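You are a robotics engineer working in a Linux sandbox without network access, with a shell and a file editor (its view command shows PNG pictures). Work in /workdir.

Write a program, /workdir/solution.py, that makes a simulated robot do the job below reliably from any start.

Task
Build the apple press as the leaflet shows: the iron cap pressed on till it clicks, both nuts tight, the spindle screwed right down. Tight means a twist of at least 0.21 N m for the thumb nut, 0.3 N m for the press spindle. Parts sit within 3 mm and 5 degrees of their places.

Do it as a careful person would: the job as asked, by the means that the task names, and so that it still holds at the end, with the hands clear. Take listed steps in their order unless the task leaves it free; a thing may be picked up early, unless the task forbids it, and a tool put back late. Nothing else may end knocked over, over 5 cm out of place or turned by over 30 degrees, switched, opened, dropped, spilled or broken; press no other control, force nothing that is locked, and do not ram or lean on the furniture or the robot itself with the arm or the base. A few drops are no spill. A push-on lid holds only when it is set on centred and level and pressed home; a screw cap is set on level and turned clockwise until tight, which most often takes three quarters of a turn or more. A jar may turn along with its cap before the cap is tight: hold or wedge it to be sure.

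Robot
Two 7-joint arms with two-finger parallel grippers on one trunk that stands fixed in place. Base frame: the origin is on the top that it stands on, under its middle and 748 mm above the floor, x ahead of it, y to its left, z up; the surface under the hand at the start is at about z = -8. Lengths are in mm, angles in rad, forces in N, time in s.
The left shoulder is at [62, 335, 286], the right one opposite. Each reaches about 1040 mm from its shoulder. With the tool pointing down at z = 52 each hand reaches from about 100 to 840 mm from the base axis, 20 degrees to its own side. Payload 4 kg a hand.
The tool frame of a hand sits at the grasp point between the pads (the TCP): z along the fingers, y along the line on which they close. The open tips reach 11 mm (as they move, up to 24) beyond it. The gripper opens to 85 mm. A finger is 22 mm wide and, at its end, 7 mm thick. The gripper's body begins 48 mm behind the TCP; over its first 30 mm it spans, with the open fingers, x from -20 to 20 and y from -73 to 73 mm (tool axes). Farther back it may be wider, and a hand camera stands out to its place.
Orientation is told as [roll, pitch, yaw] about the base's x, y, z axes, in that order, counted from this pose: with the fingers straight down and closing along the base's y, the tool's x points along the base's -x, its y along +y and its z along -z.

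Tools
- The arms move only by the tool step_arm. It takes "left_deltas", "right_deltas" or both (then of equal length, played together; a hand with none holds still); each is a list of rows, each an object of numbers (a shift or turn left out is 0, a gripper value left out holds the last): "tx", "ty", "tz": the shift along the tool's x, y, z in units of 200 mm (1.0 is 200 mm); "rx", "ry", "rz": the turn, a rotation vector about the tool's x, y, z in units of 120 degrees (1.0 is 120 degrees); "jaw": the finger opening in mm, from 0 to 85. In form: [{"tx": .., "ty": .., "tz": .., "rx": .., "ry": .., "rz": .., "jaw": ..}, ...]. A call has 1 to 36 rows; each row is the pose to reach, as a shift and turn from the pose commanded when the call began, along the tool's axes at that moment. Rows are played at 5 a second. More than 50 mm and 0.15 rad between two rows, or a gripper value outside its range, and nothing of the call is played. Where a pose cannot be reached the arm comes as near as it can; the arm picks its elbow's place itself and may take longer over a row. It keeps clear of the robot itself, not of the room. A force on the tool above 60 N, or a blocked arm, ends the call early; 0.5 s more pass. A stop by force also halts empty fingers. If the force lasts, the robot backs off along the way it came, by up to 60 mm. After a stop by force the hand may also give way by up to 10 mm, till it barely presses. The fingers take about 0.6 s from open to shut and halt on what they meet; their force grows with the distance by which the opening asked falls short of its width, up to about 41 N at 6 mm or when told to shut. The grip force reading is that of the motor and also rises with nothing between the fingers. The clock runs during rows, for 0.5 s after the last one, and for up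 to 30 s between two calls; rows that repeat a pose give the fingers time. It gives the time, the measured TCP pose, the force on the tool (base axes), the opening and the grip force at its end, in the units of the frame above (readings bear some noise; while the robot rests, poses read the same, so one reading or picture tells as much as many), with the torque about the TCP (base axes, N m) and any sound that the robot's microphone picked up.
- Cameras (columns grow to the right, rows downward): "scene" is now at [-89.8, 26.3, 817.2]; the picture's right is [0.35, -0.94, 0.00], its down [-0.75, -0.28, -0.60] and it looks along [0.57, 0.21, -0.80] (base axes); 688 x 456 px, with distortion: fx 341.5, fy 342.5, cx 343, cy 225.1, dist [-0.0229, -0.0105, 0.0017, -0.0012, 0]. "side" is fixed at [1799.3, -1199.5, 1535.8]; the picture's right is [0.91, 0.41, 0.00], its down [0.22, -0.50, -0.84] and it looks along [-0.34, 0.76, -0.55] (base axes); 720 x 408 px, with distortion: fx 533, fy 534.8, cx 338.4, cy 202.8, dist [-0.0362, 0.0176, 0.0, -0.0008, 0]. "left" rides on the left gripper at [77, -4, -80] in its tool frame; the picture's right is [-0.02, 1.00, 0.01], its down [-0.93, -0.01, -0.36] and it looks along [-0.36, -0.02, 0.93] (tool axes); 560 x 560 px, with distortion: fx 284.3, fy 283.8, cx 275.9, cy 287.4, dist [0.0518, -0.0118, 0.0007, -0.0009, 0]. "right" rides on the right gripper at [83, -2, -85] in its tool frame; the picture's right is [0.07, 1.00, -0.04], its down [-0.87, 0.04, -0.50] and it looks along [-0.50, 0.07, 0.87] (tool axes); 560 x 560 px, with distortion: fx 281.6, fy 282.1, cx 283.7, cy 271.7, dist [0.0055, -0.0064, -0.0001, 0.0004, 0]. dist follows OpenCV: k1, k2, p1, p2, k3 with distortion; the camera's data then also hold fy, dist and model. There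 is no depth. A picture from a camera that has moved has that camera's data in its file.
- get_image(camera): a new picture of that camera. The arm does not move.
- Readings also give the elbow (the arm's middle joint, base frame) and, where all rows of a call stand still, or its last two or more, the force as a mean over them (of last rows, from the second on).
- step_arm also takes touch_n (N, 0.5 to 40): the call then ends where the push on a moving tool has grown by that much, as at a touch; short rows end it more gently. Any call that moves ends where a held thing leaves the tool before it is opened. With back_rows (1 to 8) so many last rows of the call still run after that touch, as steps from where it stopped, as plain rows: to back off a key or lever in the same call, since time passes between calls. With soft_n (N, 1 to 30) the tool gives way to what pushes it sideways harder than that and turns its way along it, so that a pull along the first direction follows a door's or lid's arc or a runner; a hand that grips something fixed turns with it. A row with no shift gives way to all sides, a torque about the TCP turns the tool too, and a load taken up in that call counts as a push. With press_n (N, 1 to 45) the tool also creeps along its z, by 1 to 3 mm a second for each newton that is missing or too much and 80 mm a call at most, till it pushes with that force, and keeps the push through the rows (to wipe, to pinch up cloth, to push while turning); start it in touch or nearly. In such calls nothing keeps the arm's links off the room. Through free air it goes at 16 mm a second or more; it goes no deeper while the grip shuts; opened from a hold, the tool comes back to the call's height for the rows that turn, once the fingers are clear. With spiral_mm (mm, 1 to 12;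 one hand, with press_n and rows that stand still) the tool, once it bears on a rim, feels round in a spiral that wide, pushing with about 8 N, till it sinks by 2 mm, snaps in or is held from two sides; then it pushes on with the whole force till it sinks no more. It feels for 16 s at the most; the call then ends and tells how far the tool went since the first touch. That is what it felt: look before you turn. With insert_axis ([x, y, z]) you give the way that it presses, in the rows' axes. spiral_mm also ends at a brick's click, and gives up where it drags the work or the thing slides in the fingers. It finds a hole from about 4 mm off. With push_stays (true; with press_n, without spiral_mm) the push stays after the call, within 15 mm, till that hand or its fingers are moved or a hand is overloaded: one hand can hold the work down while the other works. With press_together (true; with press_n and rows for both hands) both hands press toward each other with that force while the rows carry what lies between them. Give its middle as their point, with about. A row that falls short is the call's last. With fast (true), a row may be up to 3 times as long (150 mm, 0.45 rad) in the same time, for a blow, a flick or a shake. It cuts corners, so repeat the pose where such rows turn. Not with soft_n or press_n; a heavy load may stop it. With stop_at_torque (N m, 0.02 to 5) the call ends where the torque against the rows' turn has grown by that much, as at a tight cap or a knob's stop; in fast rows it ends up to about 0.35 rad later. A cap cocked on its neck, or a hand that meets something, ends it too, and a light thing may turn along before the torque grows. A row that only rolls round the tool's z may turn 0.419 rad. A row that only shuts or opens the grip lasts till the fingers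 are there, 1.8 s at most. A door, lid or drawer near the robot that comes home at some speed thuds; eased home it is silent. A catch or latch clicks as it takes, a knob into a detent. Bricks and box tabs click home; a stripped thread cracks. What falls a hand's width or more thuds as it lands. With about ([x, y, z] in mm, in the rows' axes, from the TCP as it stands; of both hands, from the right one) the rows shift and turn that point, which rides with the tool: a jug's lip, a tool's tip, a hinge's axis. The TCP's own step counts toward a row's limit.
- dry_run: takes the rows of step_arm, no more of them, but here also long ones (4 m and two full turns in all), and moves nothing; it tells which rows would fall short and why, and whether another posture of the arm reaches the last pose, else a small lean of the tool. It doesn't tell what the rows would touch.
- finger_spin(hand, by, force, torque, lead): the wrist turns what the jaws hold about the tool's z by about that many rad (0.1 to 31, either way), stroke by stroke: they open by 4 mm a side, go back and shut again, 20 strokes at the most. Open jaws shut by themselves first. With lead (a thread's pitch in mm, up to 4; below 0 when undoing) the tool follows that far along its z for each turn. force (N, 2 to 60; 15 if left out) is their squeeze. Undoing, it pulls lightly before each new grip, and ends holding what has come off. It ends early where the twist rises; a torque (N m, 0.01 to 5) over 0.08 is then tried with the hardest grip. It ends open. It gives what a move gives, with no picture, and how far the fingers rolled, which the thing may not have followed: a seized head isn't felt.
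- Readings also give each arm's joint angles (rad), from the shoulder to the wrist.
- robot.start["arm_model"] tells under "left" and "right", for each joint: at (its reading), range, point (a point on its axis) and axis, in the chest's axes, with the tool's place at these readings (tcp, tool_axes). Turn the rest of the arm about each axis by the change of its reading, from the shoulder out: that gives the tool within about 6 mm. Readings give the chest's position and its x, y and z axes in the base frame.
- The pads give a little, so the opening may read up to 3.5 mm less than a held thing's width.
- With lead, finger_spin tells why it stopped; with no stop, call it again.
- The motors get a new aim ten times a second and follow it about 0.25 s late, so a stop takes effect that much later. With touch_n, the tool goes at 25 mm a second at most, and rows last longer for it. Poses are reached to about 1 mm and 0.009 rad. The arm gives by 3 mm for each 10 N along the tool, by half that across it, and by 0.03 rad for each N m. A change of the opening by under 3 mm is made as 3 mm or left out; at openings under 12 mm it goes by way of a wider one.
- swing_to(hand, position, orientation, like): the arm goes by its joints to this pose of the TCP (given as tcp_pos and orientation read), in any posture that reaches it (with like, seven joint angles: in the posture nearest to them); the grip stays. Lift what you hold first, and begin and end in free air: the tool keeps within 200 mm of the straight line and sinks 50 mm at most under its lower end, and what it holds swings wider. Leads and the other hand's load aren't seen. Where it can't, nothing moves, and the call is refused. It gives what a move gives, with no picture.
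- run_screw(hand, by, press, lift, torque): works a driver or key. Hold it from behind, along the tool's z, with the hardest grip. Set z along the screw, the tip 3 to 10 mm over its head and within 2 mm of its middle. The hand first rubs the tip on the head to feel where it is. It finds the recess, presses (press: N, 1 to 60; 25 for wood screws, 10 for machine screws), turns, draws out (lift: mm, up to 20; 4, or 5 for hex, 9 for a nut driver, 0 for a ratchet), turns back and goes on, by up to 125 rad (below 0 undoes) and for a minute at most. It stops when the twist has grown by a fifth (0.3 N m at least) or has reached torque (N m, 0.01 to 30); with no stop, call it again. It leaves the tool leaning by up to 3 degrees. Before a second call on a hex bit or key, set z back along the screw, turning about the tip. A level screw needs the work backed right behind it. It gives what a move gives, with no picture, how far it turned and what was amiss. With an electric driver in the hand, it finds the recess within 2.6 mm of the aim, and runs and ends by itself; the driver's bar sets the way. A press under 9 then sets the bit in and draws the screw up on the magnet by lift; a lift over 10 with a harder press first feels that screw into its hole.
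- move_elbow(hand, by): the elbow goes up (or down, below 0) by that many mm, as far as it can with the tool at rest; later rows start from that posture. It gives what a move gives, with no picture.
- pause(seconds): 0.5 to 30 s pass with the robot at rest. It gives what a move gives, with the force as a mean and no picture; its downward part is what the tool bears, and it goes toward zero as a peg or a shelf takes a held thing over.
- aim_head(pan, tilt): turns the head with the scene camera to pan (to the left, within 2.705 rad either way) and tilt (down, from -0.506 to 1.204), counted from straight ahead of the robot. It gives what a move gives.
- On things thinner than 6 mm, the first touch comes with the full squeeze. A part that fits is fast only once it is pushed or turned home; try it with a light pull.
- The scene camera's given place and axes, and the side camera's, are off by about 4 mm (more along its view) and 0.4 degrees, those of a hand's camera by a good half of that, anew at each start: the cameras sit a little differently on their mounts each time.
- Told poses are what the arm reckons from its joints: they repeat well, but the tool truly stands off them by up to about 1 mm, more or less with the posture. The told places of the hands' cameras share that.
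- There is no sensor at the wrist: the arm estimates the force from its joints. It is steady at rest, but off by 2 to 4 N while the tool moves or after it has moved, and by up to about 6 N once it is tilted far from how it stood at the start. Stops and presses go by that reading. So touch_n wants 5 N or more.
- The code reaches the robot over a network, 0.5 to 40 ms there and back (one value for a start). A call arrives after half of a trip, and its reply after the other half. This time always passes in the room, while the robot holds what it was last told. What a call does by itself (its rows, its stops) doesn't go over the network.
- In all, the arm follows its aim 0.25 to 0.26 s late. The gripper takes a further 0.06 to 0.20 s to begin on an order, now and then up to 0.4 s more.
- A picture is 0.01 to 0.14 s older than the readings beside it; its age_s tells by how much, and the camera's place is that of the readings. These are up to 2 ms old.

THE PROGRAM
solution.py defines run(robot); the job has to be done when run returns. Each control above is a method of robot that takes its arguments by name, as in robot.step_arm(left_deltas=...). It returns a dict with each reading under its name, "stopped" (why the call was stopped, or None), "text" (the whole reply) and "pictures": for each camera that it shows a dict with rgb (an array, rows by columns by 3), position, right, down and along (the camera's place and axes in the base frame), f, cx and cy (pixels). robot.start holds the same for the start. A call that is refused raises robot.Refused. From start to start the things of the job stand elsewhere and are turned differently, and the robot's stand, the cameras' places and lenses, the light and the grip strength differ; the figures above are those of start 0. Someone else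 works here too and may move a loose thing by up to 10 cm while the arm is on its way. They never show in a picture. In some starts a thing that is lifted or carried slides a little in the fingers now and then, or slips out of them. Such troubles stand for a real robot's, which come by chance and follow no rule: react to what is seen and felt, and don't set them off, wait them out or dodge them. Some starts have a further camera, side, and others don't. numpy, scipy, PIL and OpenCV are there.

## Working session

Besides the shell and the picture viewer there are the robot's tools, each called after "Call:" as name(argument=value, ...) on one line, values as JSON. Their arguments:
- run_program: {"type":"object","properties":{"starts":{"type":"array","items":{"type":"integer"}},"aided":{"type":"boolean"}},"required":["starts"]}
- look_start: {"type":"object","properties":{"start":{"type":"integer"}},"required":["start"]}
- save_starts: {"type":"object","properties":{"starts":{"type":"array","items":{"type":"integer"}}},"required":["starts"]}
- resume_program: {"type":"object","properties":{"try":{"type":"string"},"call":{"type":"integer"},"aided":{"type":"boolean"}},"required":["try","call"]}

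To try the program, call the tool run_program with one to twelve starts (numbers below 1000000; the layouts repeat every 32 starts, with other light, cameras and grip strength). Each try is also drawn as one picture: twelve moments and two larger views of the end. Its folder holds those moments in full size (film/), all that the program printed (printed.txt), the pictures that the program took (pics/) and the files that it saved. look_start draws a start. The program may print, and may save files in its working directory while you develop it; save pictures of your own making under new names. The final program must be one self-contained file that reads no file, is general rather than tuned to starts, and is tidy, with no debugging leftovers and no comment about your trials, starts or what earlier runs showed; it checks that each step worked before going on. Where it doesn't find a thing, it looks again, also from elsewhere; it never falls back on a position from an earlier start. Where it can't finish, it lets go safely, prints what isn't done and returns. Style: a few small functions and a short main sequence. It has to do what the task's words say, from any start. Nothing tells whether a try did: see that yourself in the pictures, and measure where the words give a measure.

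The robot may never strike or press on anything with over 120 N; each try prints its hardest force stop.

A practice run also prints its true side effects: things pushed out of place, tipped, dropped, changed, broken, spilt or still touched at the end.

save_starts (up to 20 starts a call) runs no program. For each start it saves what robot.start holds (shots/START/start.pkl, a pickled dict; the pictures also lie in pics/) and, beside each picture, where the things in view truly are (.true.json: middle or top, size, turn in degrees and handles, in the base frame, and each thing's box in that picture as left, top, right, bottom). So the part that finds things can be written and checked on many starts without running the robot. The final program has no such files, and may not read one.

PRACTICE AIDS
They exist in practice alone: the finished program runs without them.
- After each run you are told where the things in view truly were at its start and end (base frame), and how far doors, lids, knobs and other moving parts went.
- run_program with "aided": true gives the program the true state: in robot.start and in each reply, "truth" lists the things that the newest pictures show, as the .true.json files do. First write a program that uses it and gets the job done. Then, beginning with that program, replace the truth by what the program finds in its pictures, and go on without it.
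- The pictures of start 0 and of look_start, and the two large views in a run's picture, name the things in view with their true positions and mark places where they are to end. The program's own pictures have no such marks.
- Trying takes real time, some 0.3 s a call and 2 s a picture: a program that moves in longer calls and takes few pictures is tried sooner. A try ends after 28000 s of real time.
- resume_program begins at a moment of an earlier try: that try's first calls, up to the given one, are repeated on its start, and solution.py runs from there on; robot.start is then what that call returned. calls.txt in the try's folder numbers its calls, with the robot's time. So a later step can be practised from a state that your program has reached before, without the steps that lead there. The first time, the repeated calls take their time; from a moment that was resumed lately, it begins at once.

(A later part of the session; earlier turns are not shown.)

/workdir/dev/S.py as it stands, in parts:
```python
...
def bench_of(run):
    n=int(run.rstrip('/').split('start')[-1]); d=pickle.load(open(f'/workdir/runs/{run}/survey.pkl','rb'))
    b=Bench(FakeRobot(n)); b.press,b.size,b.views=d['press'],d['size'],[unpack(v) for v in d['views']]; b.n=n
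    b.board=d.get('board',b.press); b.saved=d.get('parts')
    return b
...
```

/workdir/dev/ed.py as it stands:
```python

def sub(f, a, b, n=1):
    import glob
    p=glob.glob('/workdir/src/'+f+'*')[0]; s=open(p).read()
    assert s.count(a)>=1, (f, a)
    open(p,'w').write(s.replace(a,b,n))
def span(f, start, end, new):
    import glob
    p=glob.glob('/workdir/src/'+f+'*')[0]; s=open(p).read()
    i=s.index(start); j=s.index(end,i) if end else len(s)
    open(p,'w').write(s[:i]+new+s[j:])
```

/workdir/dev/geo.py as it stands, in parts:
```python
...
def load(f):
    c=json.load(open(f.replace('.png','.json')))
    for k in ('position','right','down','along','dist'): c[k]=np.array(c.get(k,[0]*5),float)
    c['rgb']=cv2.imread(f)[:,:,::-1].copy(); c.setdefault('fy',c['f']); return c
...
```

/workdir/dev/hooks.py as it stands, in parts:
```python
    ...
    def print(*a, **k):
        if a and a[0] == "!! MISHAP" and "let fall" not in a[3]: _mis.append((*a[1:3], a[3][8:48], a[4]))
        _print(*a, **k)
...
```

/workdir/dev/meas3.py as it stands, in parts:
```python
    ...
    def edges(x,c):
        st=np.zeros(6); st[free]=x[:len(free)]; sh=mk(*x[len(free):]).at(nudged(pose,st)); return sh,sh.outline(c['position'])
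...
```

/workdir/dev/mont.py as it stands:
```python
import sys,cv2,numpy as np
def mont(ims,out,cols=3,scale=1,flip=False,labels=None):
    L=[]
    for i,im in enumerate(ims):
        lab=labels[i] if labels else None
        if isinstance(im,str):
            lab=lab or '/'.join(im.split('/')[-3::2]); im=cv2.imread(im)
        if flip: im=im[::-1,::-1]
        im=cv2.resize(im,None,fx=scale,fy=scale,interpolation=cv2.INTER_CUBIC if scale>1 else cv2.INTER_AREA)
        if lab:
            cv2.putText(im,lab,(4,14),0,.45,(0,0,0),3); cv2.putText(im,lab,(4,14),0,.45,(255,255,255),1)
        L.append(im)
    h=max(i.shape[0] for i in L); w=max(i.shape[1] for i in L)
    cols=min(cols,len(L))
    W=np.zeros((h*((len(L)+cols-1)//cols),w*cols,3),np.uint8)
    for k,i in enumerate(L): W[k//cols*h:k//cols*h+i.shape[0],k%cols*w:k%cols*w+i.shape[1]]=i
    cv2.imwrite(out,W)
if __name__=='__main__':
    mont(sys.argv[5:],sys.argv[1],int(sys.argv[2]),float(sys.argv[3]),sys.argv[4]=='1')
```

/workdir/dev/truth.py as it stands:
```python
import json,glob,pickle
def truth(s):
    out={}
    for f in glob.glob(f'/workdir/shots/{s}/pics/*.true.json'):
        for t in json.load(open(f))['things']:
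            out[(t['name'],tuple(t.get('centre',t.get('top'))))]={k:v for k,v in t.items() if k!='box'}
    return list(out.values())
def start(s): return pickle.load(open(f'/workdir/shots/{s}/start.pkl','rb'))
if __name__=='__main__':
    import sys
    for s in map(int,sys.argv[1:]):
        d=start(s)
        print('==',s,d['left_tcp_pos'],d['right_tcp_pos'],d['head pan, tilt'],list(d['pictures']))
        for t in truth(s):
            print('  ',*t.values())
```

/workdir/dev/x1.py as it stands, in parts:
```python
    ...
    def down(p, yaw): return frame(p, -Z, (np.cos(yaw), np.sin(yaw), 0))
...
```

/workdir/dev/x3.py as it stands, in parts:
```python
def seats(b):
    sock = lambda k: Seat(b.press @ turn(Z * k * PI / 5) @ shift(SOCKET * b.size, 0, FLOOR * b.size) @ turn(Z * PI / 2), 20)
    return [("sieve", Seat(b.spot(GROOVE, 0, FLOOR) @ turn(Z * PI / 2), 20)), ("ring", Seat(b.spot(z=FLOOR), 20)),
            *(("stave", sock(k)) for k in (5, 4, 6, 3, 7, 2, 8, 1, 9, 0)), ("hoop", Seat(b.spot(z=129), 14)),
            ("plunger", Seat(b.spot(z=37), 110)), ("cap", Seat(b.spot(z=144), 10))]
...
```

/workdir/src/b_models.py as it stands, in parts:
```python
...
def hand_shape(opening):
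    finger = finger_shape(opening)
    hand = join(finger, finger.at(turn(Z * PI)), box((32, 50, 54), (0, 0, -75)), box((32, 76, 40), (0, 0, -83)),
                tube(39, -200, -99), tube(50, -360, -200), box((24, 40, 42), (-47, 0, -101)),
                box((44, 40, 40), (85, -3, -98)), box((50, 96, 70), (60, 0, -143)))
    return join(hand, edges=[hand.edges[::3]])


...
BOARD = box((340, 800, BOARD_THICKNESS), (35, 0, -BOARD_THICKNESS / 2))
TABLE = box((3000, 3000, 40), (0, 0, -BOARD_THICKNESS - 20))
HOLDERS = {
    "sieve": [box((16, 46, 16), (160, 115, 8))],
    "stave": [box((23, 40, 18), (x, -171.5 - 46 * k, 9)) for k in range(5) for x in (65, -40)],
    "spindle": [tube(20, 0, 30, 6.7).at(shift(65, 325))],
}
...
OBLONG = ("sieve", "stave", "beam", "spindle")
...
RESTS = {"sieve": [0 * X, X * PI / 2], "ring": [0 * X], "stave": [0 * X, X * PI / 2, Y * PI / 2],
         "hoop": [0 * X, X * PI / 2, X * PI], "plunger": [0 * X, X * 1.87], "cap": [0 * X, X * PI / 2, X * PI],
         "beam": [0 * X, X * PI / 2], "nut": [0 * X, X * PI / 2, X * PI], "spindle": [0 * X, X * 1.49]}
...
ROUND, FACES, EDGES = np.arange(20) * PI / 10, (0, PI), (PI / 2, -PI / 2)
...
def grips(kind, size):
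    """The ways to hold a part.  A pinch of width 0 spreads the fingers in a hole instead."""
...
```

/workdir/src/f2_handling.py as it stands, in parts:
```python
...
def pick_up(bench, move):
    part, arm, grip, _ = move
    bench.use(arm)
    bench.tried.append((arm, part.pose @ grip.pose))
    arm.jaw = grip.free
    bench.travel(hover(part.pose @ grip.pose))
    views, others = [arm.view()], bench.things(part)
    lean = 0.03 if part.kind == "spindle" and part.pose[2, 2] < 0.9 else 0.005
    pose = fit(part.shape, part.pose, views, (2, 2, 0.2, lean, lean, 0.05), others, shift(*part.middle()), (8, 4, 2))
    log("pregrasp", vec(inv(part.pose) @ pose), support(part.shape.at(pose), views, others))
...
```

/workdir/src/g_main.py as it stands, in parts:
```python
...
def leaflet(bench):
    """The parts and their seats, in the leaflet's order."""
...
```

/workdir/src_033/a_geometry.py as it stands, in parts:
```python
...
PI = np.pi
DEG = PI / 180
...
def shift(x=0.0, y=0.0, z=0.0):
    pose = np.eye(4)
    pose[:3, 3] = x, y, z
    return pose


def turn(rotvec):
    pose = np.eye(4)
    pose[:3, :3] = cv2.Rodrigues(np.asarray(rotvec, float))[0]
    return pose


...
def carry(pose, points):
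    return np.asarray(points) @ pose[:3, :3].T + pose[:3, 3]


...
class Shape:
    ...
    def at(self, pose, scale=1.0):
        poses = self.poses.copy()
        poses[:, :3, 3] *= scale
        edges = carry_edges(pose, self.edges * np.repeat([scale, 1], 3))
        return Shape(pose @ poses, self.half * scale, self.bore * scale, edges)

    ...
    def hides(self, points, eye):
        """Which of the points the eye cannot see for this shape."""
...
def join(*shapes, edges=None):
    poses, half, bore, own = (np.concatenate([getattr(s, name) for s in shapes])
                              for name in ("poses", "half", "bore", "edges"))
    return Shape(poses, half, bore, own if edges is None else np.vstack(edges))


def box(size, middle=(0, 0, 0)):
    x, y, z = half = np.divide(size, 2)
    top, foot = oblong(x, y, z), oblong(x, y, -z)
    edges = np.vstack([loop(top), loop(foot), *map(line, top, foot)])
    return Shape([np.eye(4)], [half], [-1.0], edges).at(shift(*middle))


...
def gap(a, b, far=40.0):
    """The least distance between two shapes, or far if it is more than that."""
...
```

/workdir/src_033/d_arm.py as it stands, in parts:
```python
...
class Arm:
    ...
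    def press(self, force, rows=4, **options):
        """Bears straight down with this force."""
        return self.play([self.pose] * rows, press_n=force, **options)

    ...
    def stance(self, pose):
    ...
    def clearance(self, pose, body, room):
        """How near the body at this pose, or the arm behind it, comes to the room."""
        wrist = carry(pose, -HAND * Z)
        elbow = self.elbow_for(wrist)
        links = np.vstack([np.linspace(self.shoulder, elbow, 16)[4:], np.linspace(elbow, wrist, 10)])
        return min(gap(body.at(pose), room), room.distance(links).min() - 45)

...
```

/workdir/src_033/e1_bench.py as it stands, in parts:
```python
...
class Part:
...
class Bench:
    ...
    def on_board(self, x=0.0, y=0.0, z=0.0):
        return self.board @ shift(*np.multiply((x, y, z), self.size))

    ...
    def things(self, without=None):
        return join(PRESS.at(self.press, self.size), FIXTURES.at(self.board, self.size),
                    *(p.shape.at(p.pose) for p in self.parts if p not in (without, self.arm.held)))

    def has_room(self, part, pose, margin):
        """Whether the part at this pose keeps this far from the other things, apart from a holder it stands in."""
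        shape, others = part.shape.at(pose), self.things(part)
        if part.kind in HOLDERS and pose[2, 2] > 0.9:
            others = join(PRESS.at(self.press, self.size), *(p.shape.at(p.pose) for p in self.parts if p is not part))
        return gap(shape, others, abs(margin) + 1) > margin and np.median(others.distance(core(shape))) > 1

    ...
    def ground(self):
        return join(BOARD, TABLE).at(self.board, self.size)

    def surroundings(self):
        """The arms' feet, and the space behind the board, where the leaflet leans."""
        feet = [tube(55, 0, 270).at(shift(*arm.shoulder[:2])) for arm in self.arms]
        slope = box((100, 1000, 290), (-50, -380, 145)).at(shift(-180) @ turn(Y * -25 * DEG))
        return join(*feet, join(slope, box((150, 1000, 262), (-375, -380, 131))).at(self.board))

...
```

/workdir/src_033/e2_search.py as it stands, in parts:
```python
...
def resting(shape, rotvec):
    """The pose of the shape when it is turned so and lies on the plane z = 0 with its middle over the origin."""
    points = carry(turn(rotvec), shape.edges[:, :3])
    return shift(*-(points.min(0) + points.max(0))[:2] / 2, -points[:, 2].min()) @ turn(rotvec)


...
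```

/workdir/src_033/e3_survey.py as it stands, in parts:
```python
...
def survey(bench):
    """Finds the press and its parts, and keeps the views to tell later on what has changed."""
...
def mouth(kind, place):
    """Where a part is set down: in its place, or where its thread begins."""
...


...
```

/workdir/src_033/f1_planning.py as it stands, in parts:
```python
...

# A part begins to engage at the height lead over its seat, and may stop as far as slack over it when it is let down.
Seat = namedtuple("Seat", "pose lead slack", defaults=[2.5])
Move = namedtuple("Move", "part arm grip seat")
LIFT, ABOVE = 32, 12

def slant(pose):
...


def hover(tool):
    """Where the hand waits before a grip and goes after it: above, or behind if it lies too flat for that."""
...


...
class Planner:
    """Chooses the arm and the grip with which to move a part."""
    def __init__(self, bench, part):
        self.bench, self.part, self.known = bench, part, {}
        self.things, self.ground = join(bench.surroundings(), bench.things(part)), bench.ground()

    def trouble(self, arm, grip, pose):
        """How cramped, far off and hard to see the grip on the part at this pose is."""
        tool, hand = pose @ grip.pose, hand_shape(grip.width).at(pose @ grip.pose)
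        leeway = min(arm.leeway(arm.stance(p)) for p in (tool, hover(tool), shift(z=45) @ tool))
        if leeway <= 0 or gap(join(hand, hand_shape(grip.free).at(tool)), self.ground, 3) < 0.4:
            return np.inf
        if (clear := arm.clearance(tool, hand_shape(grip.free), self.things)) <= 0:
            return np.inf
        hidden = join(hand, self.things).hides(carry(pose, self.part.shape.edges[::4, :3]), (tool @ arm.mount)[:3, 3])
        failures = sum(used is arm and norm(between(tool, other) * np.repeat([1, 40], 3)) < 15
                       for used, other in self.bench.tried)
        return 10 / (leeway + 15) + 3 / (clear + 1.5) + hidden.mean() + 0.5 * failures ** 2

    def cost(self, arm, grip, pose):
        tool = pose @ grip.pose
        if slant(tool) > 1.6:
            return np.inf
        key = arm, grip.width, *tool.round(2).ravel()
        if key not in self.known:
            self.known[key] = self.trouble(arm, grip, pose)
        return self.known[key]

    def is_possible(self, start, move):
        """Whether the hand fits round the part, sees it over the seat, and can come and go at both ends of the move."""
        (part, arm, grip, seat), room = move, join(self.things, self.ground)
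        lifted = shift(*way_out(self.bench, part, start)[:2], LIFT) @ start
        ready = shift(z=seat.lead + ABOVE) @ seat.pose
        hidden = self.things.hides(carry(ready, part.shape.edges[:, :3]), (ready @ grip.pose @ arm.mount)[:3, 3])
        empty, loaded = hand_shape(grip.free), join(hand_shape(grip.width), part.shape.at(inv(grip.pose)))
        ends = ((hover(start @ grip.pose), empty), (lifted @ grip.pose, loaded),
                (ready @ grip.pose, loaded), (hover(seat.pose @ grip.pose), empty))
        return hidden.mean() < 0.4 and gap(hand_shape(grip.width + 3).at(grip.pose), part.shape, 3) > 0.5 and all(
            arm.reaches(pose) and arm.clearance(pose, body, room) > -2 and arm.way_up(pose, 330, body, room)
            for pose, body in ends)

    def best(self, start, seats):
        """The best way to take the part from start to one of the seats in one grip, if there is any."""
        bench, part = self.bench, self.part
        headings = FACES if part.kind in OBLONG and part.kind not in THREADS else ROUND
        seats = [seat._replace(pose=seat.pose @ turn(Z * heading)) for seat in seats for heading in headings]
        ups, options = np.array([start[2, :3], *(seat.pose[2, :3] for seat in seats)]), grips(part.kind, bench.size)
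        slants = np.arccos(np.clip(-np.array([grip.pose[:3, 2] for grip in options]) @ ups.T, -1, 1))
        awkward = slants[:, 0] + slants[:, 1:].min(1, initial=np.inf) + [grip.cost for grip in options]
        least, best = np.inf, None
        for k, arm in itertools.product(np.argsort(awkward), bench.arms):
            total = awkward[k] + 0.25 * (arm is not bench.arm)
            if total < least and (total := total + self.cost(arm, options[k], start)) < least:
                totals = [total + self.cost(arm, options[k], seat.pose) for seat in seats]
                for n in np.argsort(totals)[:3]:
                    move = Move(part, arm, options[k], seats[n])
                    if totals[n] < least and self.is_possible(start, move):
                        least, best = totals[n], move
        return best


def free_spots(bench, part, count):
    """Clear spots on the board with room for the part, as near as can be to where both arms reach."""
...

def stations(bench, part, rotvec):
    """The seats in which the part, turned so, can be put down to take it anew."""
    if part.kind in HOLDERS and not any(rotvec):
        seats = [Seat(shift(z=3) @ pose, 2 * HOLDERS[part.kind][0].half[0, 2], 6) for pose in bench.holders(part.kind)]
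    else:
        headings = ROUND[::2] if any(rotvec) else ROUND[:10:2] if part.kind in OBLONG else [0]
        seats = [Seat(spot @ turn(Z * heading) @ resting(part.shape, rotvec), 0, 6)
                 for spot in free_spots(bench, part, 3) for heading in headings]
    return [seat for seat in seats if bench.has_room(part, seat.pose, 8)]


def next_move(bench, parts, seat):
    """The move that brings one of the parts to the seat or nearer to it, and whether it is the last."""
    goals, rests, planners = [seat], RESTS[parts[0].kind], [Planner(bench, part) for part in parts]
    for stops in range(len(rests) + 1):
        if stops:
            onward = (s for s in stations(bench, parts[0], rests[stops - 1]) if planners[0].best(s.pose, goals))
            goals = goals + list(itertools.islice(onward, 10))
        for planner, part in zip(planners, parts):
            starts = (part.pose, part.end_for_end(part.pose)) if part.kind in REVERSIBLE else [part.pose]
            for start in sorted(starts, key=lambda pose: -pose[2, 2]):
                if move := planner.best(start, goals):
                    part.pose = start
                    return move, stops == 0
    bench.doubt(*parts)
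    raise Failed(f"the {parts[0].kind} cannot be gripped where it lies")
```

```bash
cd /workdir/dev; cat > t60.py <<'EOF'
from S import *
import sys
def bench_at(run,k):
    b=bench_of(run); d=pickle.load(open(f'/workdir/runs/{run}/survey{k}.pkl','rb'))
    b.press,b.board=d['press'],d['board']
    for a,m,e in zip(b.arms,d['mounts'],d['errors']): a.mount,a.mount_error=m,e
    for kind,pose,built in d['parts']:
        p=Part(kind,pose,b.size); p.built_in=built; b.parts.append(p)
    return b
if __name__=='__main__':
    b=bench_at('035_start136',2)
    part=[p for p in b.parts if p.kind=='sieve'][0]; seat=leaflet(b)[0][1]
    P=Planner(b,part)
    for rest in RESTS['sieve']:
        for s in stations(b,part,rest):
            t=time.time(); m=P.best(s.pose,[seat])
            q=inv(b.board)@s.pose
            if m:
                tool=inv(b.board)@s.pose@m.grip.pose; cam=(hover(tool)@m.arm.mount)[:3,3]
            print(q[:3,3].round(),q[:3,2].round(1), m and (m.arm.side,round(slant(tool)/DEG),round(slant(m.grip.pose)/DEG),round(m.grip.cost,1),round(P.cost(m.arm,m.grip,s.pose),2),cam.round()),round(time.time()-t,1))
EOF
python3 t60.py
```

```text
[156. 112.   3.] [0. 0. 1.] ('left', 0, 0, 0.0, np.float64(1.31), array([156., 193., 183.])) 0.3
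[ -99. -224.    2.] [ 0.1 -1.   0. ] None 1.5
[-111. -229.    2.] [ 0.6 -0.8  0. ] None 1.5
[-118. -240.    2.] [ 1.  -0.2  0. ] None 1.5
[-117. -253.    2.] [0.9 0.4 0. ] None 1.4
[-108. -263.    2.] [0.5 0.9 0. ] None 1.4
[ -95. -266.    2.] [-0.1  1.   0. ] None 1.3
[ -83. -261.    2.] [-0.6  0.8  0. ] None 1.2
[ -76. -250.    2.] [-1.   0.2  0. ] None 1.2
[ -77. -237.    2.] [-0.9 -0.4  0. ] None 1.3
[ -86. -227.    2.] [-0.5 -0.9  0. ] None 1.3
[ -99. -119.    2.] [ 0.1 -1.   0. ] None 1.5
[-111. -124.    2.] [ 0.6 -0.8  0. ] None 1.5
[-118. -135.    2.] [ 1.  -0.2  0. ] None 1.4
[-117. -148.    2.] [0.9 0.4 0. ] None 1.5
[-108. -158.    2.] [0.5 0.9 0. ] None 1.5
[ -95. -161.    2.] [-0.1  1.   0. ] None 1.4
[ -83. -156.    2.] [-0.6  0.8  0. ] None 1.4
[ -76. -145.    2.] [-1.   0.2  0. ] None 1.3
[ -77. -132.    2.] [-0.9 -0.4  0. ] None 1.3
[ -86. -122.    2.] [-0.5 -0.9  0. ] None 1.3
[ -99. -329.    2.] [ 0.1 -1.   0. ] ('right', 45, 45, np.float64(8.4), np.float64(1.36), array([ -89., -504.,   71.])) 1.7
[-111. -334.    2.] [ 0.6 -0.8  0. ] None 1.5
[-118. -345.    2.] [ 1.  -0.2  0. ] None 1.6
[-117. -358.    2.] [0.9 0.4 0. ] None 1.5
[-108. -368.    2.] [0.5 0.9 0. ] None 1.6
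[ -95. -371.    2.] [-0.1  1.   0. ] None 1.3
[ -83. -366.    2.] [-0.6  0.8  0. ] None 1.2
[ -76. -355.    2.] [-1.   0.2  0. ] None 1.3
[ -77. -342.    2.] [-0.9 -0.4  0. ] None 1.2
[ -86. -332.    2.] [-0.5 -0.9  0. ] None 1.3
```

```bash
cd /workdir/dev; cat truth.py; cat > t61.py <<'EOF'
from S import *
import collections
rows=[]
for n in range(32):
    T=truth(n)
    names=[t['name'] for t in T] if isinstance(T,list) else list(T)
    if n==0: print(T[0] if isinstance(T,list) else next(iter(T.items())))
    rows+=names
print(collections.Counter(rows))
EOF
python3 t61.py
```

```text
import json,glob,pickle
def truth(s):
    out={}
    for f in glob.glob(f'/workdir/shots/{s}/pics/*.true.json'):
        for t in json.load(open(f))['things']:
            out[(t['name'],tuple(t.get('centre',t.get('top'))))]={k:v for k,v in t.items() if k!='box'}
    return list(out.values())
def start(s): return pickle.load(open(f'/workdir/shots/{s}/start.pkl','rb'))
if __name__=='__main__':
    import sys
    for s in map(int,sys.argv[1:]):
        d=start(s)
        print('==',s,d['left_tcp_pos'],d['right_tcp_pos'],d['head pan, tilt'],list(d['pictures']))
        for t in truth(s):
            print('  ',*t.values())
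{'name': 'oak stave', 'centre': [570.0, -75.0, 59.0], 'size': [25.0, 9.0, 112.0], 'yaw': 94.0, 'tilt': 0, 'foot_top_z': [4.0, 115.0]}
Counter({'oak stave': 320, 'drain ring': 32, 'spout sieve': 32, 'basket hoop': 32, 'wooden plunger': 32, 'cross beam': 32, 'iron cap': 32})
```

```bash
cd /workdir; rm -rf src_035; cp -r src src_035; cd dev; cat > x10.py <<'EOF'
from ed import *
sub('f1_','''# A part begins to engage at the height lead over its seat, and may stop as far as slack over it when it is let down.
Seat = namedtuple("Seat", "pose lead slack", defaults=[2.5])
Move = namedtuple("Move", "part arm grip seat")''','''# A part begins to engage at the height lead over its seat, and may stop as far as slack over it when it is let down.
# The cost is that of the moves which are still to come.
Seat = namedtuple("Seat", "pose lead slack cost", defaults=[2.5, 0])
Move = namedtuple("Move", "part arm grip seat cost")''')
sub('f1_','''        self.things, self.ground = join(bench.surroundings(), bench.things(part)), bench.ground()
''','''        self.things, self.ground = join(bench.surroundings(), bench.things(part)), bench.ground()
        self.unseen = OFF_BOARD.at(bench.board, bench.size)
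''')
sub('f1_','''        return 10 / (leeway + 15) + 3 / (clear + 1.5) + hidden.mean() + 0.5 * failures ** 2
''','''        risk = 0.5 * failures ** 2 + 5 * (gap(hand, self.unseen) < 0)
        return 10 / (leeway + 15) + 3 / (clear + 1.5) + hidden.mean() + risk
''')
sub('f1_','"""How cramped, far off and hard to see the grip','"""How cramped, far off, hard to see and risky the grip')
sub('f1_','(part, arm, grip, seat), room','(part, arm, grip, seat, _), room')
sub('f1_','''                totals = [total + self.cost(arm, options[k], seat.pose) for seat in seats]''','''                totals = [total + self.cost(arm, options[k], seat.pose) + seat.cost for seat in seats]''')
sub('f1_','move = Move(part, arm, options[k], seats[n])','move = Move(part, arm, options[k], seats[n], totals[n])')
sub('f1_','free_spots(bench, part, 3)','free_spots(bench, part, 8)')
sub('f2_','part, arm, grip, _ = move','part, arm, grip = move[:3]')
sub('b_','''TABLE = box(''','''OFF_BOARD = join(box((300, 1400, 100), (385, 0, 50)), *(box((700, 300, 100), (0, y, 50)) for y in (580, -580)))
TABLE = box(''')
EOF
PYTHONPATH=. python3 x10.py; sed -n '/^def gap/,/^def /p' ../src/a_geometry.py; sed -i "s/^            print(q\[:3,3\]/            if m: print(round(m.cost,1),q[:3,3]/" t60.py; time python3 t60.py
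```

```text
def gap(a, b, far=40.0):
    """The least distance between two shapes, or far if it is more than that."""
    least = far
    for solid, other in ((a, b), (b, a)):
        points = other.edges[:, :3]
        middle, extent = solid.poses[:, :3, 3], (np.abs(solid.poses[:, :3, :3]) @ solid.half[..., None])[..., 0]
        low, high = middle - extent - far, middle + extent + far
        points = points[((points > low.min(0)) & (points < high.max(0))).all(1)]
        if len(points):
            near = ((low < points.max(0)) & (high > points.min(0))).all(1)
            if near.any():
                least = min(least, solid.swollen(0, near).distance(points).min())
    return least


2.6 [156. 112.   3.] [0. 0. 1.] ('left', 0, 0, 0.0, np.float64(1.31), array([156., 193., 183.])) 0.3
17.9 [ -99. -329.    2.] [ 0.1 -1.   0. ] ('right', 45, 45, np.float64(8.4), np.float64(6.36), array([ -89., -504.,   71.])) 1.7
real	1m45.717s
user	1m45.755s
sys	0m0.184s
```

```bash
cd /workdir/dev; cat > t62.py <<'EOF'
from t60 import *
b=bench_at('035_start136',2)
part=[p for p in b.parts if p.kind=='sieve'][0]; seat=leaflet(b)[0][1]
P=Planner(b,part)
print([ (inv(b.board)@s)[:2,3].round() for s in free_spots(b,part,12)])
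for name,target in (('seat',seat),('holder',stations(b,part,0*X)[0])):
  for arm in b.arms:
    seen={}
    for g in grips('sieve',b.size):
        c=P.cost(arm,g,target.pose)
        if c<np.inf and slant(g.pose)>0.2 and g.width>10:
            tool=inv(b.board)@target.pose@g.pose
            key=(round(g.width),tuple(tool[:3,2].round(2)+0),'camup' if tool[2,0]>0 else 'camdown')
            seen.setdefault(key,[]).append((round(float(g.cost),1),round(float(c),1)))
    for k,v in seen.items(): print(name,arm.side,k[0],np.array(k[1]),k[2],len(v),min(v))
EOF
python3 t62.py
```

```text
[array([ -97., -245.]), array([ -97., -140.]), array([ -97., -350.]), array([ 113., -140.]), array([128.,  55.]), array([-97.,  85.]), array([ 53., 115.]), array([-37., 160.]), array([128., 175.]), array([ 38., 220.]), array([-22., 295.])]
seat left 32 [-0.26  0.   -0.97] camdown 17 (2.0, 1.6)
seat left 32 [ 0.26  0.   -0.97] camup 16 (2.0, 1.5)
seat right 32 [ 0.71  0.   -0.71] camdown 14 (2.0, 1.6)
seat right 32 [ 0.5   0.   -0.87] camdown 16 (2.0, 1.7)
seat right 32 [ 0.5   0.   -0.87] camup 16 (2.0, 1.7)
seat right 32 [ 0.71  0.   -0.71] camup 20 (2.0, 1.6)
seat right 32 [ 0.87  0.   -0.5 ] camup 19 (2.0, 1.6)
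holder left 32 [ 0.26  0.   -0.97] camup 23 (2.0, 1.3)
```

```bash
cd /workdir/dev; cat > t63.py <<'EOF'
from t60 import *
import collections
b=bench_at('035_start136',2)
part=[p for p in b.parts if p.kind=='sieve'][0]; seat=leaflet(b)[0][1]
P=Planner(b,part); arm=b.arms[1]
G=[g for g in grips('sieve',b.size) if g.width>10 and slant(g.pose)>0.2 and P.cost(arm,g,seat.pose)<np.inf]
def why(self,arm,grip,pose):
    tool, hand = pose @ grip.pose, hand_shape(grip.width).at(pose @ grip.pose)
    if slant(tool)>1.6: return 'slant'
    if gap(join(hand, hand_shape(grip.free).at(tool)), self.ground, 3) < 0.4: return 'ground'
    leeway = min(arm.leeway(arm.stance(p)) for p in (tool, hover(tool), shift(z=45) @ tool))
    if leeway<=0: return 'reach'
    if arm.clearance(tool, hand_shape(grip.free), self.things)<=0: return 'things'
    return 'ok'
S=stations(b,part,X*PI/2); print(len(S))
for g in G:
    tool=inv(b.board)@seat.pose@g.pose
    for flip in FACES:
        g2=g._replace(pose=turn(Z*flip)@g.pose)
        if why(P,arm,g2,S[0].pose) in('ground','slant'): continue
        C=collections.Counter(why(P,arm,g2,s.pose) for s in S)
        ready = shift(z=seat.lead + ABOVE) @ seat.pose
        hidden = P.things.hides(carry(ready, part.shape.edges[:, :3]), (ready @ g.pose @ arm.mount)[:3, 3]).mean()
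        print(tool[:3,2].round(2),'camup' if tool[2,0]>0 else 'camdown',g.pose[:3,3].round(1),round(g.cost,1),dict(C),round(hidden,2), round(gap(hand_shape(g.width + 3).at(g.pose), part.shape, 3),1))
EOF
python3 t63.py
```

```text
80
[ 0.71  0.   -0.71] camdown [-0.  23.1 58.1] 8.4 {'things': 26, 'reach': 53, 'ok': 1} 0.0 3
[ 0.71  0.   -0.71] camup [ 0.  23.1 58.1] 8.4 {'things': 29, 'reach': 50, 'ok': 1} 0.0 3
[ 0.87  0.   -0.5 ] camup [ 0.  24.5 49.2] 7.0 {'things': 33, 'reach': 46, 'ok': 1} 0.0 1.5
[ 0.71  0.   -0.71] camdown [-0.  23.1 49.4] 8.7 {'things': 26, 'reach': 53, 'ok': 1} 0.0 1.5
[ 0.71  0.   -0.71] camup [ 0.  23.1 49.4] 8.7 {'things': 29, 'reach': 50, 'ok': 1} 0.0 1.5
```

```bash
cd /workdir/dev; cat > t64.py <<'EOF'
from t60 import *
import functools
runs={}
for f in sorted(glob.glob('/workdir/runs/0[23][0-9]_*/survey.pkl')):
    r=f.split('/')[-2]
    if int(r[:3])>=28: runs[int(r.split('start')[1])%32]=r
_g=grips
def main(n):
    global grips
    b=bench_at(runs[n],'')
    part=[p for p in b.parts if p.kind=='sieve'][0]; seat=leaflet(b)[0][1]
    P=Planner(b,part); goals=[seat]+stations(b,part,0*X)[:1]
    G=[g for g in _g('sieve',b.size) if slant(g.pose)>0.7 and g.width>10 and any(P.cost(a,g,s.pose@turn(Z*h))<np.inf for a in b.arms for s in goals for h in FACES)]
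    import S; S.grips=lambda *a:G
    M=[m for s in stations(b,part,X*PI/2) if G and (m:=P.best(s.pose,goals))]
    S.grips=_g
    print(n,b.press[:2,3].round(),len(G),sorted((round(float(m.cost),1),m.arm.side[0],'seat' if m.seat.lead==20 else 'holder') for m in M)[:4],len(M),flush=True)
for n in sorted(runs)[int(sys.argv[1])::2]: main(n)
EOF
(python3 t64.py 0 > /tmp/a0 2>&1 & python3 t64.py 1 > /tmp/a1 2>&1; wait); cat /tmp/a0 /tmp/a1 | sort -n
```

```text
0 [475. 263.] 106 [(13.0, 'r', 'seat'), (13.0, 'r', 'seat'), (13.0, 'r', 'seat'), (13.3, 'r', 'seat')] 5
3 [433. 186.] 108 [(13.0, 'r', 'seat'), (13.1, 'r', 'seat'), (13.5, 'r', 'seat'), (13.6, 'r', 'seat')] 4
4 [509. 110.] 106 [] 0
5 [487. -42.] 128 [(12.5, 'l', 'seat'), (12.6, 'l', 'seat'), (12.9, 'l', 'seat'), (13.1, 'l', 'seat')] 13
6 [522.  87.] 104 [(13.0, 'r', 'seat'), (13.4, 'r', 'seat')] 2
7 [478. 237.] 108 [(13.1, 'r', 'seat'), (13.4, 'r', 'seat'), (13.4, 'r', 'seat'), (15.0, 'r', 'seat')] 4
8 [559. 219.] 106 [(18.0, 'r', 'seat')] 1
9 [547. 207.] 110 [(18.0, 'r', 'seat')] 1
10 [500. 228.] 110 [(18.0, 'r', 'seat')] 1
11 [479.   1.] 146 [(12.7, 'l', 'seat'), (13.0, 'l', 'seat'), (13.2, 'l', 'seat'), (13.8, 'l', 'seat')] 10
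12 [510. 158.] 106 [(13.2, 'r', 'seat'), (18.0, 'r', 'seat'), (19.5, 'r', 'seat')] 3
13 [494.  59.] 192 [(13.6, 'r', 'seat'), (14.5, 'r', 'seat'), (16.8, 'r', 'seat'), (17.0, 'r', 'seat')] 20
14 [510. 297.] 104 [(13.2, 'r', 'seat'), (13.2, 'r', 'seat'), (13.4, 'r', 'seat'), (18.2, 'r', 'seat')] 4
15 [528. 185.] 110 [(13.2, 'r', 'seat')] 1
16 [502. 108.] 106 [(13.1, 'r', 'seat'), (13.3, 'r', 'seat'), (17.8, 'r', 'seat')] 3
17 [465. 186.] 110 [(12.8, 'r', 'seat'), (14.0, 'r', 'seat'), (18.0, 'r', 'seat')] 3
18 [488. -13.] 124 [(12.8, 'l', 'seat'), (13.1, 'l', 'seat'), (13.2, 'l', 'seat'), (14.0, 'l', 'seat')] 9
19 [482. -23.] 142 [(12.5, 'l', 'seat'), (12.5, 'l', 'seat'), (12.5, 'l', 'seat'), (12.5, 'l', 'seat')] 17
20 [517. 228.] 108 [(13.8, 'r', 'seat'), (17.8, 'r', 'seat'), (18.2, 'r', 'seat'), (18.7, 'r', 'seat')] 4
21 [452. 285.] 110 [(13.0, 'r', 'seat'), (13.1, 'r', 'seat'), (13.4, 'r', 'seat'), (19.2, 'r', 'seat')] 4
22 [485.   9.] 194 [(12.5, 'l', 'seat'), (12.7, 'l', 'seat'), (12.8, 'l', 'seat'), (13.1, 'l', 'seat')] 21
23 [529. -34.] 140 [(12.5, 'l', 'seat'), (12.6, 'l', 'seat'), (12.7, 'l', 'seat'), (13.0, 'l', 'seat')] 9
24 [483. 171.] 110 [(12.9, 'r', 'seat'), (13.0, 'r', 'seat'), (13.0, 'r', 'seat'), (17.9, 'r', 'seat')] 4
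25 [510. 213.] 108 [(18.2, 'r', 'seat')] 1
26 [492. -28.] 144 [(12.6, 'l', 'seat'), (12.6, 'l', 'seat'), (12.7, 'l', 'seat'), (13.4, 'l', 'seat')] 12
27 [472. 184.] 110 [(13.0, 'r', 'seat'), (13.1, 'r', 'seat'), (13.2, 'r', 'seat'), (13.4, 'r', 'seat')] 5
28 [520. 211.] 110 [(12.8, 'r', 'seat')] 1
29 [492. -22.] 142 [(12.5, 'l', 'seat'), (12.6, 'l', 'seat'), (12.6, 'l', 'seat'), (12.7, 'l', 'seat')] 10
30 [534.  91.] 100 [(13.3, 'r', 'seat'), (13.4, 'r', 'seat'), (14.0, 'r', 'seat'), (17.9, 'r', 'seat')] 4
31 [531. 162.] 106 [(13.4, 'r', 'seat'), (18.0, 'r', 'seat')] 2
```

```bash
cd /workdir; cat src/e2_search.py; sed -n '1,200p' src/e1b_fallen.py
```

```text
# ---------------------------------------------------------------- finding the loose parts

def resting(shape, rotvec):
    """The pose of the shape when it is turned so and lies on the plane z = 0 with its middle over the origin."""
    points = carry(turn(rotvec), shape.edges[:, :3])
    return shift(*-(points.min(0) + points.max(0))[:2] / 2, -points[:, 2].min()) @ turn(rotvec)


def core(shape):
    """Points inside the shape's first solid."""
    a = np.linspace(0, 2 * PI, 16, endpoint=False)
    half = (shape.half[0] + max(shape.bore[0], 0) * (X + Y)) / 2
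    return carry(shape.poses[0], np.c_[np.cos(a), np.sin(a), np.cos(3 * a + 0.5)] * half)


def tints(view, points, blockers=None):
    """Brightness, red over green and green over blue at the points, as logarithms; masked where they don't show."""
    red, green, blue = np.log(sample(view.image, view.pixels(points)[None])[0].clip(0) + 40).T
    hidden = np.repeat(~view.shows(points, blockers), 3)
    return np.ma.array(np.c_[(red + green + blue) / 3, red - green, green - blue], mask=hidden)


class Search:
    """A search for parts in a set of views."""

    def __init__(self, bench, views, changes=()):
        self.bench, self.views, self.changes = bench, views, changes
        board = plane_grid(bench.on_board(34), (150, 370), 20).reshape(-1, 3)
        self.board = np.ma.median(np.ma.vstack([tints(view, board) for view in views]), 0)

    def colour_match(self, part, patches):
        """For each patch of points, how well its colour suits the part, from 0 to 1."""
        points, others = np.vstack(patches), self.bench.things(part)
        seen = np.ma.array([tints(view, points, others) for view in self.views])
        tint, slack = TINTS[part.kind]
        off = np.ma.median(seen.reshape(len(seen), len(patches), -1, 3), 2) - self.board - tint
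        return np.ma.median(1 / (1 + ((off / slack) ** 2).sum(2) ** 1.5), 0).filled(0)

    def likeness(self, part, poses):
        return self.colour_match(part, [carry(pose, core(part.shape)) for pose in poses])

    def credit(self, part, score, pose):
        """The score, less a share if few views show the place, it has not changed, or it was tried in vain."""
        seen = [sample(c.map, c.view.pixels(carry(pose, core(part.shape)))[None] / 2)[0] for c in self.changes]
        changed, known = np.reshape(seen, (-1, 2)).sum(0)
        views = len(self.views_of(part.middle(pose)))
        doubts = sum(kind == part.kind and norm(place - part.middle(pose)) < 5 for kind, place in self.bench.refuted)
        return score * min(0.4 + (changed + 6) / (known + 10), 1) * views / (views + 1.5) * 0.7 ** doubts

    def settled(self, part, pose):
        """The pose, tilted and lowered till the part rests on the board or on the table beside it."""
        bench, middle, points = self.bench, part.middle(pose), carry(pose, part.shape.edges[:, :3])
        heights = points[:, 2] - bench.board[2, 3]
        beside = BOARD.at(bench.board, bench.size).distance(points - np.outer(heights + 1, Z)) > 0
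        x, y, z = linprog(Z, (middle - points) * (1, 1, 0) - Z, heights + BOARD_THICKNESS * bench.size * beside,
                          bounds=[(-0.25, 0.25), (-0.25, 0.25), (None, None)]).x
        return about(shift(*middle), np.r_[0, 0, z, y, -x, 0]) @ pose

    def views_of(self, point):
        return sorted((v for v in self.views if v.shows(point[None])[0]), key=lambda v: norm(v.eye - point))[:6]

    def scored(self, part, pose, things):
        """How well the part's colour, and the edges it shares with no other thing, bear the pose out; and the pose."""
        edges = support(part.shape.at(pose), self.views_of((pose @ part.shape.poses[0])[:3, 3]), things.swollen(1.5))[0]
        return edges / part.clarity * self.likeness(part, [pose])[0], pose

    def refined(self, part, pose, things, spread=(3, 3, 3, 0.1, 0.1, 0.1)):
        """The score and the pose of the part's best fit near this pose."""
        middle = (pose @ part.shape.poses[0])[:3, 3]
        pose = fit(part.shape, pose, self.views_of(middle), spread, things, shift(*middle), (7, 4, 2))
        return self.scored(part, pose, things)

    def right_way_round(self, part, pose, things):
        """The pose, or the same end for end if that is where the views show the part's foot."""
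        def evidence(pose):
            if part.kind in HOLDERS and abs(pose[2, 2]) > 0.9:
                return pose[2, 2]
            marks = join(SHAPES[part.kind], edges=FOOT_MARKS[part.kind]).at(pose, self.bench.size)
            score, count = support(marks, self.views_of(part.middle(pose)), things)
            return (score - 0.25) * count

        return max(pose, self.refined(part, part.end_for_end(pose), things)[1], key=evidence)

    def polished(self, part, pose, things, tries):
        """Like refined, but it also tries so many other leans, and prefers a part that rests by itself."""
        best = self.refined(part, pose, things)
        for a in np.arange(tries) * 2.4:
            lean = about(shift(*(best[1] @ part.shape.poses[0])[:3, 3]), np.r_[0, 0, 0, np.cos(a), np.sin(a), 0] / 9)
            best = max(best, self.refined(part, lean @ best[1], things), key=lambda found: found[0])
        if tries and part.kind in FOOT_MARKS:
            best = self.refined(part, self.right_way_round(part, best[1], things), things)
        rested = self.refined(part, self.settled(part, best[1]), things, (3, 3, 0.2, 0, 0, 0.1))
        return rested if rested[0] > best[0] - 0.1 else best

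    def guesses(self, part, rotvec, drop, most):
        bench, rest = self.bench, resting(part.shape, rotvec)
        shape = part.shape.at(rest)
        sweep = 2 * PI if any(rotvec) else PI if part.kind in OBLONG else 0.01
        headings = np.arange(0, sweep, 3 / norm(shape.edges[:, :2], axis=1).max())
        scores, spots = zip(*candidates(shape, self.views, bench.on_board(34, 0, -drop), (290, 560), headings, 300))
        order = np.argsort(-np.multiply(scores, self.likeness(part, [spot @ rest for spot in spots])))
        clear = bench.surroundings().distance([spot[:3, 3] + 25 * Z for spot in spots]) > 10
        poses = (self.settled(part, spots[k] @ rest) for k in order if clear[k])
        return list(itertools.islice((pose for pose in poses if bench.has_room(part, pose, -4)), most))

    def fallen(self, part):
        """Poses in which the part may have come to lie, on or against other things, where the views have changed."""
        points, scores = changed_spots(self.bench, self.changes)
        scores, poses = scores * self.colour_match(part, points[:, None]) ** 0.5, []
        for _ in range(6):
            spot = points[scores.argmax()]
            poses += tumbled_poses(part, self.changes, spot, 6)
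            scores[norm(points - spot, axis=1) < 45] = 0
        return poses

    def add(self, kind, count, rests, hints, least):
        """Adds up to so many parts of this kind to the bench: resting in one of these ways, as hinted, or fallen."""
        bench, probe = self.bench, Part(kind, np.eye(4), self.bench.size)
        things, poses = bench.things(), hints + bench.holders(kind) + (self.fallen(probe) if self.changes else [])
        for rotvec, drop in itertools.product(rests, (0, 10)):
            poses += self.guesses(probe, rotvec, drop, 2 * count + 10)

        def ranked(found):
            return sorted((f for f in found if bench.has_room(probe, f[1], -3)), key=lambda f: -self.credit(probe, *f))

        found = ranked(self.refined(probe, pose, things) for pose in poses)[:3 * count + 1]
        found = [self.polished(probe, pose, things, 12 * (k < 2)) for k, (_, pose) in enumerate(found)]
        for _ in range(count):
            things = bench.things()
            found = ranked(self.scored(probe, pose, things) for _, pose in found)
            for score, pose in [f for f in found if f[0] > least][:1]:
                bench.parts.append(Part(kind, pose, bench.size, score))
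                if kind != "stave" or score < 0.45 or _ == count - 1: log("found", kind, round(score, 2), round(self.credit(probe, 1, pose), 2), probe.middle(pose).round(), pose[2, :3], "next", max([round(self.scored(probe, f[1], bench.things())[0], 2) for f in ranked(found)], default=0))
# ---------------------------------------------------------------- finding what has fallen

def apart_from(shape, other):
    """The solids of the shape that the other lacks, a little swollen."""
    return shape.swollen(3, norm(shape.poses[:, None, :3, 3] - other.poses[:, :3, 3], axis=2).min(1) > 2.5)


class Change:
    """What a view shows that the first survey did not, apart from the things that are known to have moved."""

    def __init__(self, bench, view):
        earlier = bench.first_view_like(view)
        pixels = np.dstack(np.meshgrid(*(np.arange(0, n, 2) for n in view.size)))
        rays = np.insert((pixels - view.centre) / view.focal, 2, 1, axis=2) @ view.pose[:3, :3].T
        ground = view.eye + rays * (view.eye[2] - bench.board[2, 3]) / np.maximum(-rays[..., 2:], 0.1)
        then, now, points = bench.first_things, bench.things(), ground.reshape(-1, 3)
        known = view.shows(points, apart_from(now, then)) & earlier.shows(points, apart_from(then, now))
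        known = known.reshape(ground.shape[:2])
        new, old = (np.log(sample(v.image, v.pixels(ground)).clip(0) + 20.0) for v in (view, earlier))
        ratio = cv2.GaussianBlur(new - old, (0, 0), 1) - np.median((new - old)[known], 0)
        size = norm(ratio - 0.8 * ratio.mean(2, keepdims=True), axis=2)
        self.view, self.map = view, np.float32(np.dstack([known * (size / 0.1 - 0.5).clip(0, 1), known]))
        self.distances = self.edge_distances((size > 0.07) | ~known)

    def edge_distances(self, mask):
        """For each of eight directions, how far each pixel is from an edge near the mask that runs that way."""
        image = self.view.image
        mask = cv2.resize(cv2.dilate(np.uint8(mask), None), image.shape[1::-1])
        edges = cv2.Canny(cv2.convertScaleAbs(image), 15, 30, L2gradient=True) * mask > 0
        ways = unit(grain(image, 0.7))
        return np.float16([cv2.distanceTransform(np.uint8(~edges | (ways @ (np.cos(a), np.sin(a)) < 0.75)),
                                                 cv2.DIST_L2, 3) for a in np.arange(8) * PI / 4])

    def nearness(self, points, directions, reach):
        """For points on edges, how near a new edge of their direction runs, from 0 to 1."""
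        pixels = self.view.pixels(points)
        ahead = self.view.pixels(points + directions) - pixels
        way = np.rint(np.arctan2(ahead[..., 1], ahead[..., 0]) * 8 / PI).astype(int) % 8
        pixels = np.rint(pixels.clip(0, self.view.size - 1)).astype(int)
        return np.exp(-self.distances[way, pixels[..., 1], pixels[..., 0]] / reach)


def novelty(changes, points):
    """For a grid of points, how well the views agree that something has come there, from 0 to 1."""
    total = sum(sample(change.map, change.view.pixels(points) / 2) for change in changes)
    return (total[..., 0] + 0.3) / (total[..., 1] + 1.5)


def changed_spots(bench, changes):
    """The places that have changed the most, on the table or up on the press, and how much."""
    spots = np.zeros((0, 4))
    for height in np.arange(-7, 210, 10):
        low = height < 70
        layer = plane_grid(bench.on_board(34 * low, 0, height), (290, 560) if low else (110, 120), 4)
        spots = np.r_[spots, np.dstack([layer, cv2.blur(novelty(changes, layer), (3, 3))]).reshape(-1, 4)]
        spots = spots[np.argsort(-spots[:, 3])[:12000]]
    return spots[:, :3], spots[:, 3]


def outline_samples(shape, rng):
    """Some of the shape's edges and of its tubes' flanks, as rows of point, direction and radius."""
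    rows = [np.insert(shape.edges, 6, 0, axis=1)]
    for pose, half in zip(shape.poses[shape.bore >= 0], shape.half[shape.bore >= 0]):
        axis = line(*carry(pose, [-half * Z, half * Z]))
        rows += [np.insert(axis, 6, radius, axis=1) for radius in (half[0], -half[0])] * 2
    return rng.permutation(np.vstack(rows))[:60]


def tumbled_poses(part, changes, spot, count):
    """Poses of any attitude round the spot in which the part suits the new edges: the survivors of a random search."""
    rng = np.random.default_rng(0)
    changes = sorted(changes, key=lambda c: (not c.view.shows(spot[None])[0], norm(c.view.eye - spot)))
    changes = changes[:1] + [change for change in changes[1:6] if change.view.shows(spot[None])[0]]
    arms, directions, radii = np.split(outline_samples(part.shape.at(shift(*-part.centre)), rng), [3, 6], axis=1)

    def score(turns, middles):
        points, ways = arms @ turns + middles[:, None], directions @ turns
        flanks = [points + radii * unit(np.cross(ways, points - change.view.eye)) for change in changes]
        nearness = sum(change.nearness(flank, ways, 3) for change, flank in zip(changes, flanks))
        return (nearness * (0.5 + novelty(changes, points))).mean(1)

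    turns = Rotation.random(3000, rng).as_matrix()
    middles = spot - (rng.choice(arms, (3000, 1)) @ turns)[:, 0] * rng.random((3000, 1)) + rng.normal(0, 4, (3000, 3))
    scores = score(turns, middles)
    for _ in range(130):
        kept = np.argsort(-scores)[:max(int(0.93 * len(scores)), 60)]
        turns, middles, scores = turns[kept], middles[kept], scores[kept]
        steps = rng.normal(0, 1, (len(kept), 6)) * rng.choice((0.3, 1, 3, 7), (len(kept), 1))
        spins = steps[:, 3:] / np.sqrt((arms ** 2).sum(1).mean() - (arms ** 2).mean(0))
        trial = Rotation.from_rotvec(spins).as_matrix() @ turns, middles + steps[:, :3]
        gains = score(*trial) - scores
        turns[gains > 0], middles[gains > 0] = trial[0][gains > 0], trial[1][gains > 0]
        scores += gains.clip(0)
    poses = [frame(middles[k], turns[k, 2], turns[k, 0]) @ shift(*-part.centre) for k in np.argsort(-scores)]
    return [poses[k] for k in np.geomspace(1, len(poses), count).astype(int) - 1]
```

```bash
cd /workdir/dev; cat > x11.py <<'EOF'
from ed import *
sub('f1_','''        awkward = slants[:, 0] + slants[:, 1:].min(1, initial=np.inf) + [grip.cost for grip in options]
''','''        slants[slants > FLATTEST] = np.inf
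        awkward = slants[:, 0] + (slants[:, 1:] + [s.cost for s in seats]).min(1) + [grip.cost for grip in options]
''')
sub('f1_','if slant(tool) > 1.6:','if slant(tool) > FLATTEST:')
sub('f1_','LIFT, ABOVE = 32, 12','LIFT, ABOVE, FLATTEST = 32, 12, 1.6')
span('f1_','def stations','def next_move','''def stations(bench, part, rotvec):
    """The seats in which the part, turned so, can be put down to take it anew."""
    holders = [] if any(rotvec) else bench.holders(part.kind)
    seats = [Seat(shift(z=3) @ pose, 2 * HOLDERS[part.kind][0].half[0, 2], 6) for pose in holders]
    if not holders or part.kind == "sieve":
        headings = ROUND[::2] if any(rotvec) else ROUND[:10:2] if part.kind in OBLONG else [0]
        seats += [Seat(spot @ turn(Z * heading) @ resting(part.shape, rotvec), 0, 6)
                  for spot in free_spots(bench, part, 8) for heading in headings]
    return [seat for seat in seats if bench.has_room(part, seat.pose, 8)]


''')
sub('f1_','''            onward = (s for s in stations(bench, parts[0], rests[stops - 1]) if planners[0].best(s.pose, goals))
            goals = goals + list(itertools.islice(onward, 10))''','''            onward = (stop._replace(cost=move.cost) for stop in stations(bench, parts[0], rests[stops - 1])
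                      if (move := planners[0].best(stop.pose, goals)))
            goals = goals + list(itertools.islice(onward, 30 if parts[0].kind in OBLONG else 8))''')
EOF
PYTHONPATH=. python3 x11.py; grep -l 'next_move' t*.py; cat > t65.py <<'EOF'
# chain planning for fallen parts: t65.py layouts kinds [srcdir]
import sys
from t60 import *
runs={}
for f in sorted(glob.glob('/workdir/runs/0[23][0-9]_*/survey.pkl')):
    r=f.split('/')[-2]
    if int(r[:3])>=28: runs[int(r.split('start')[1])%32]=r
def staged(n,kind):
    b=bench_at(runs[n],''); L=leaflet(b)
    for k,s in L:
        if k==kind: break
        p=[p for p in b.parts if p.kind==k and not p.built_in][0]; p.pose=s.pose; p.built_in=True
    return b,[p for p in b.parts if p.kind==kind and not p.built_in][0],s._replace(pose=mouth(kind,s.pose))
for n in eval(sys.argv[1]):
  for kind in sys.argv[2].split(','):
    for rest in RESTS[kind][1:]:
        rng=np.random.default_rng(n); b,part,seat=staged(n,kind)
        while True:
            pose=b.on_board(rng.uniform(-100,180),rng.uniform(-350,350))@turn(Z*rng.uniform(0,6.3))@resting(part.shape,rest)
            if b.has_room(part,pose,15): break
        part.pose=pose; out=[]; t=time.time()
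        try:
            for _ in range(5):
                m,last=next_move(b,[part],seat); b.arm=m.arm
                out.append(f"{m.arm.side[0]} {slant(part.pose@m.grip.pose)/DEG:.0f}>{slant(m.seat.pose@m.grip.pose)/DEG:.0f} c{m.cost:.1f} up{m.seat.pose[2,2]:.0f} lead{m.seat.lead:.0f} {(inv(b.board)@m.seat.pose)[:2,3].round()}")
                part.pose=m.seat.pose
                if last: break
        except Failed as e: out.append('FAIL')
        print(n,kind,rest.round(1),' | '.join(out),round(time.time()-t),flush=True)
EOF
(timeout 560 python3 t65.py '[4,8,9]' sieve > /tmp/a0 2>&1 & timeout 560 python3 t65.py '[10,25,0]' sieve > /tmp/a1 2>&1; wait); cat /tmp/a0 /tmp/a1
```

```text
t15.py
t29.py
t31.py
t32.py
t50.py
t59.py
4 sieve [1.6 0.  0. ] r 0>0 c26.3 up0 lead0 [-109.   67.] | l 30>60 c14.4 up1 lead0 [143.  40.] | l 0>0 c2.5 up1 lead20 [85.  0.] 128
8 sieve [1.6 0.  0. ] l 0>0 c23.2 up0 lead0 [-95.  64.] | l 30>60 c13.8 up1 lead0 [128.  55.] | l 0>0 c2.5 up1 lead20 [86.  0.] 115
9 sieve [1.6 0.  0. ] r 45>45 c13.1 up1 lead20 [86.  0.] 1
10 sieve [1.6 0.  0. ] l 0>0 c22.7 up0 lead0 [69. 93.] | l 30>60 c13.6 up1 lead0 [144.  40.] | l 0>0 c2.5 up1 lead20 [87. -0.] 131
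25 sieve [1.6 0.  0. ] l 0>0 c28.2 up0 lead0 [142.  19.] | l 45>45 c15.9 up1 lead0 [ 82. -95.] | l 0>0 c3.0 up1 lead20 [83.  0.] 133
0 sieve [1.6 0.  0. ] r 15>15 c24.1 up0 lead0 [ -86. -173.] | r 45>45 c12.8 up1 lead20 [85.  0.] 96
```

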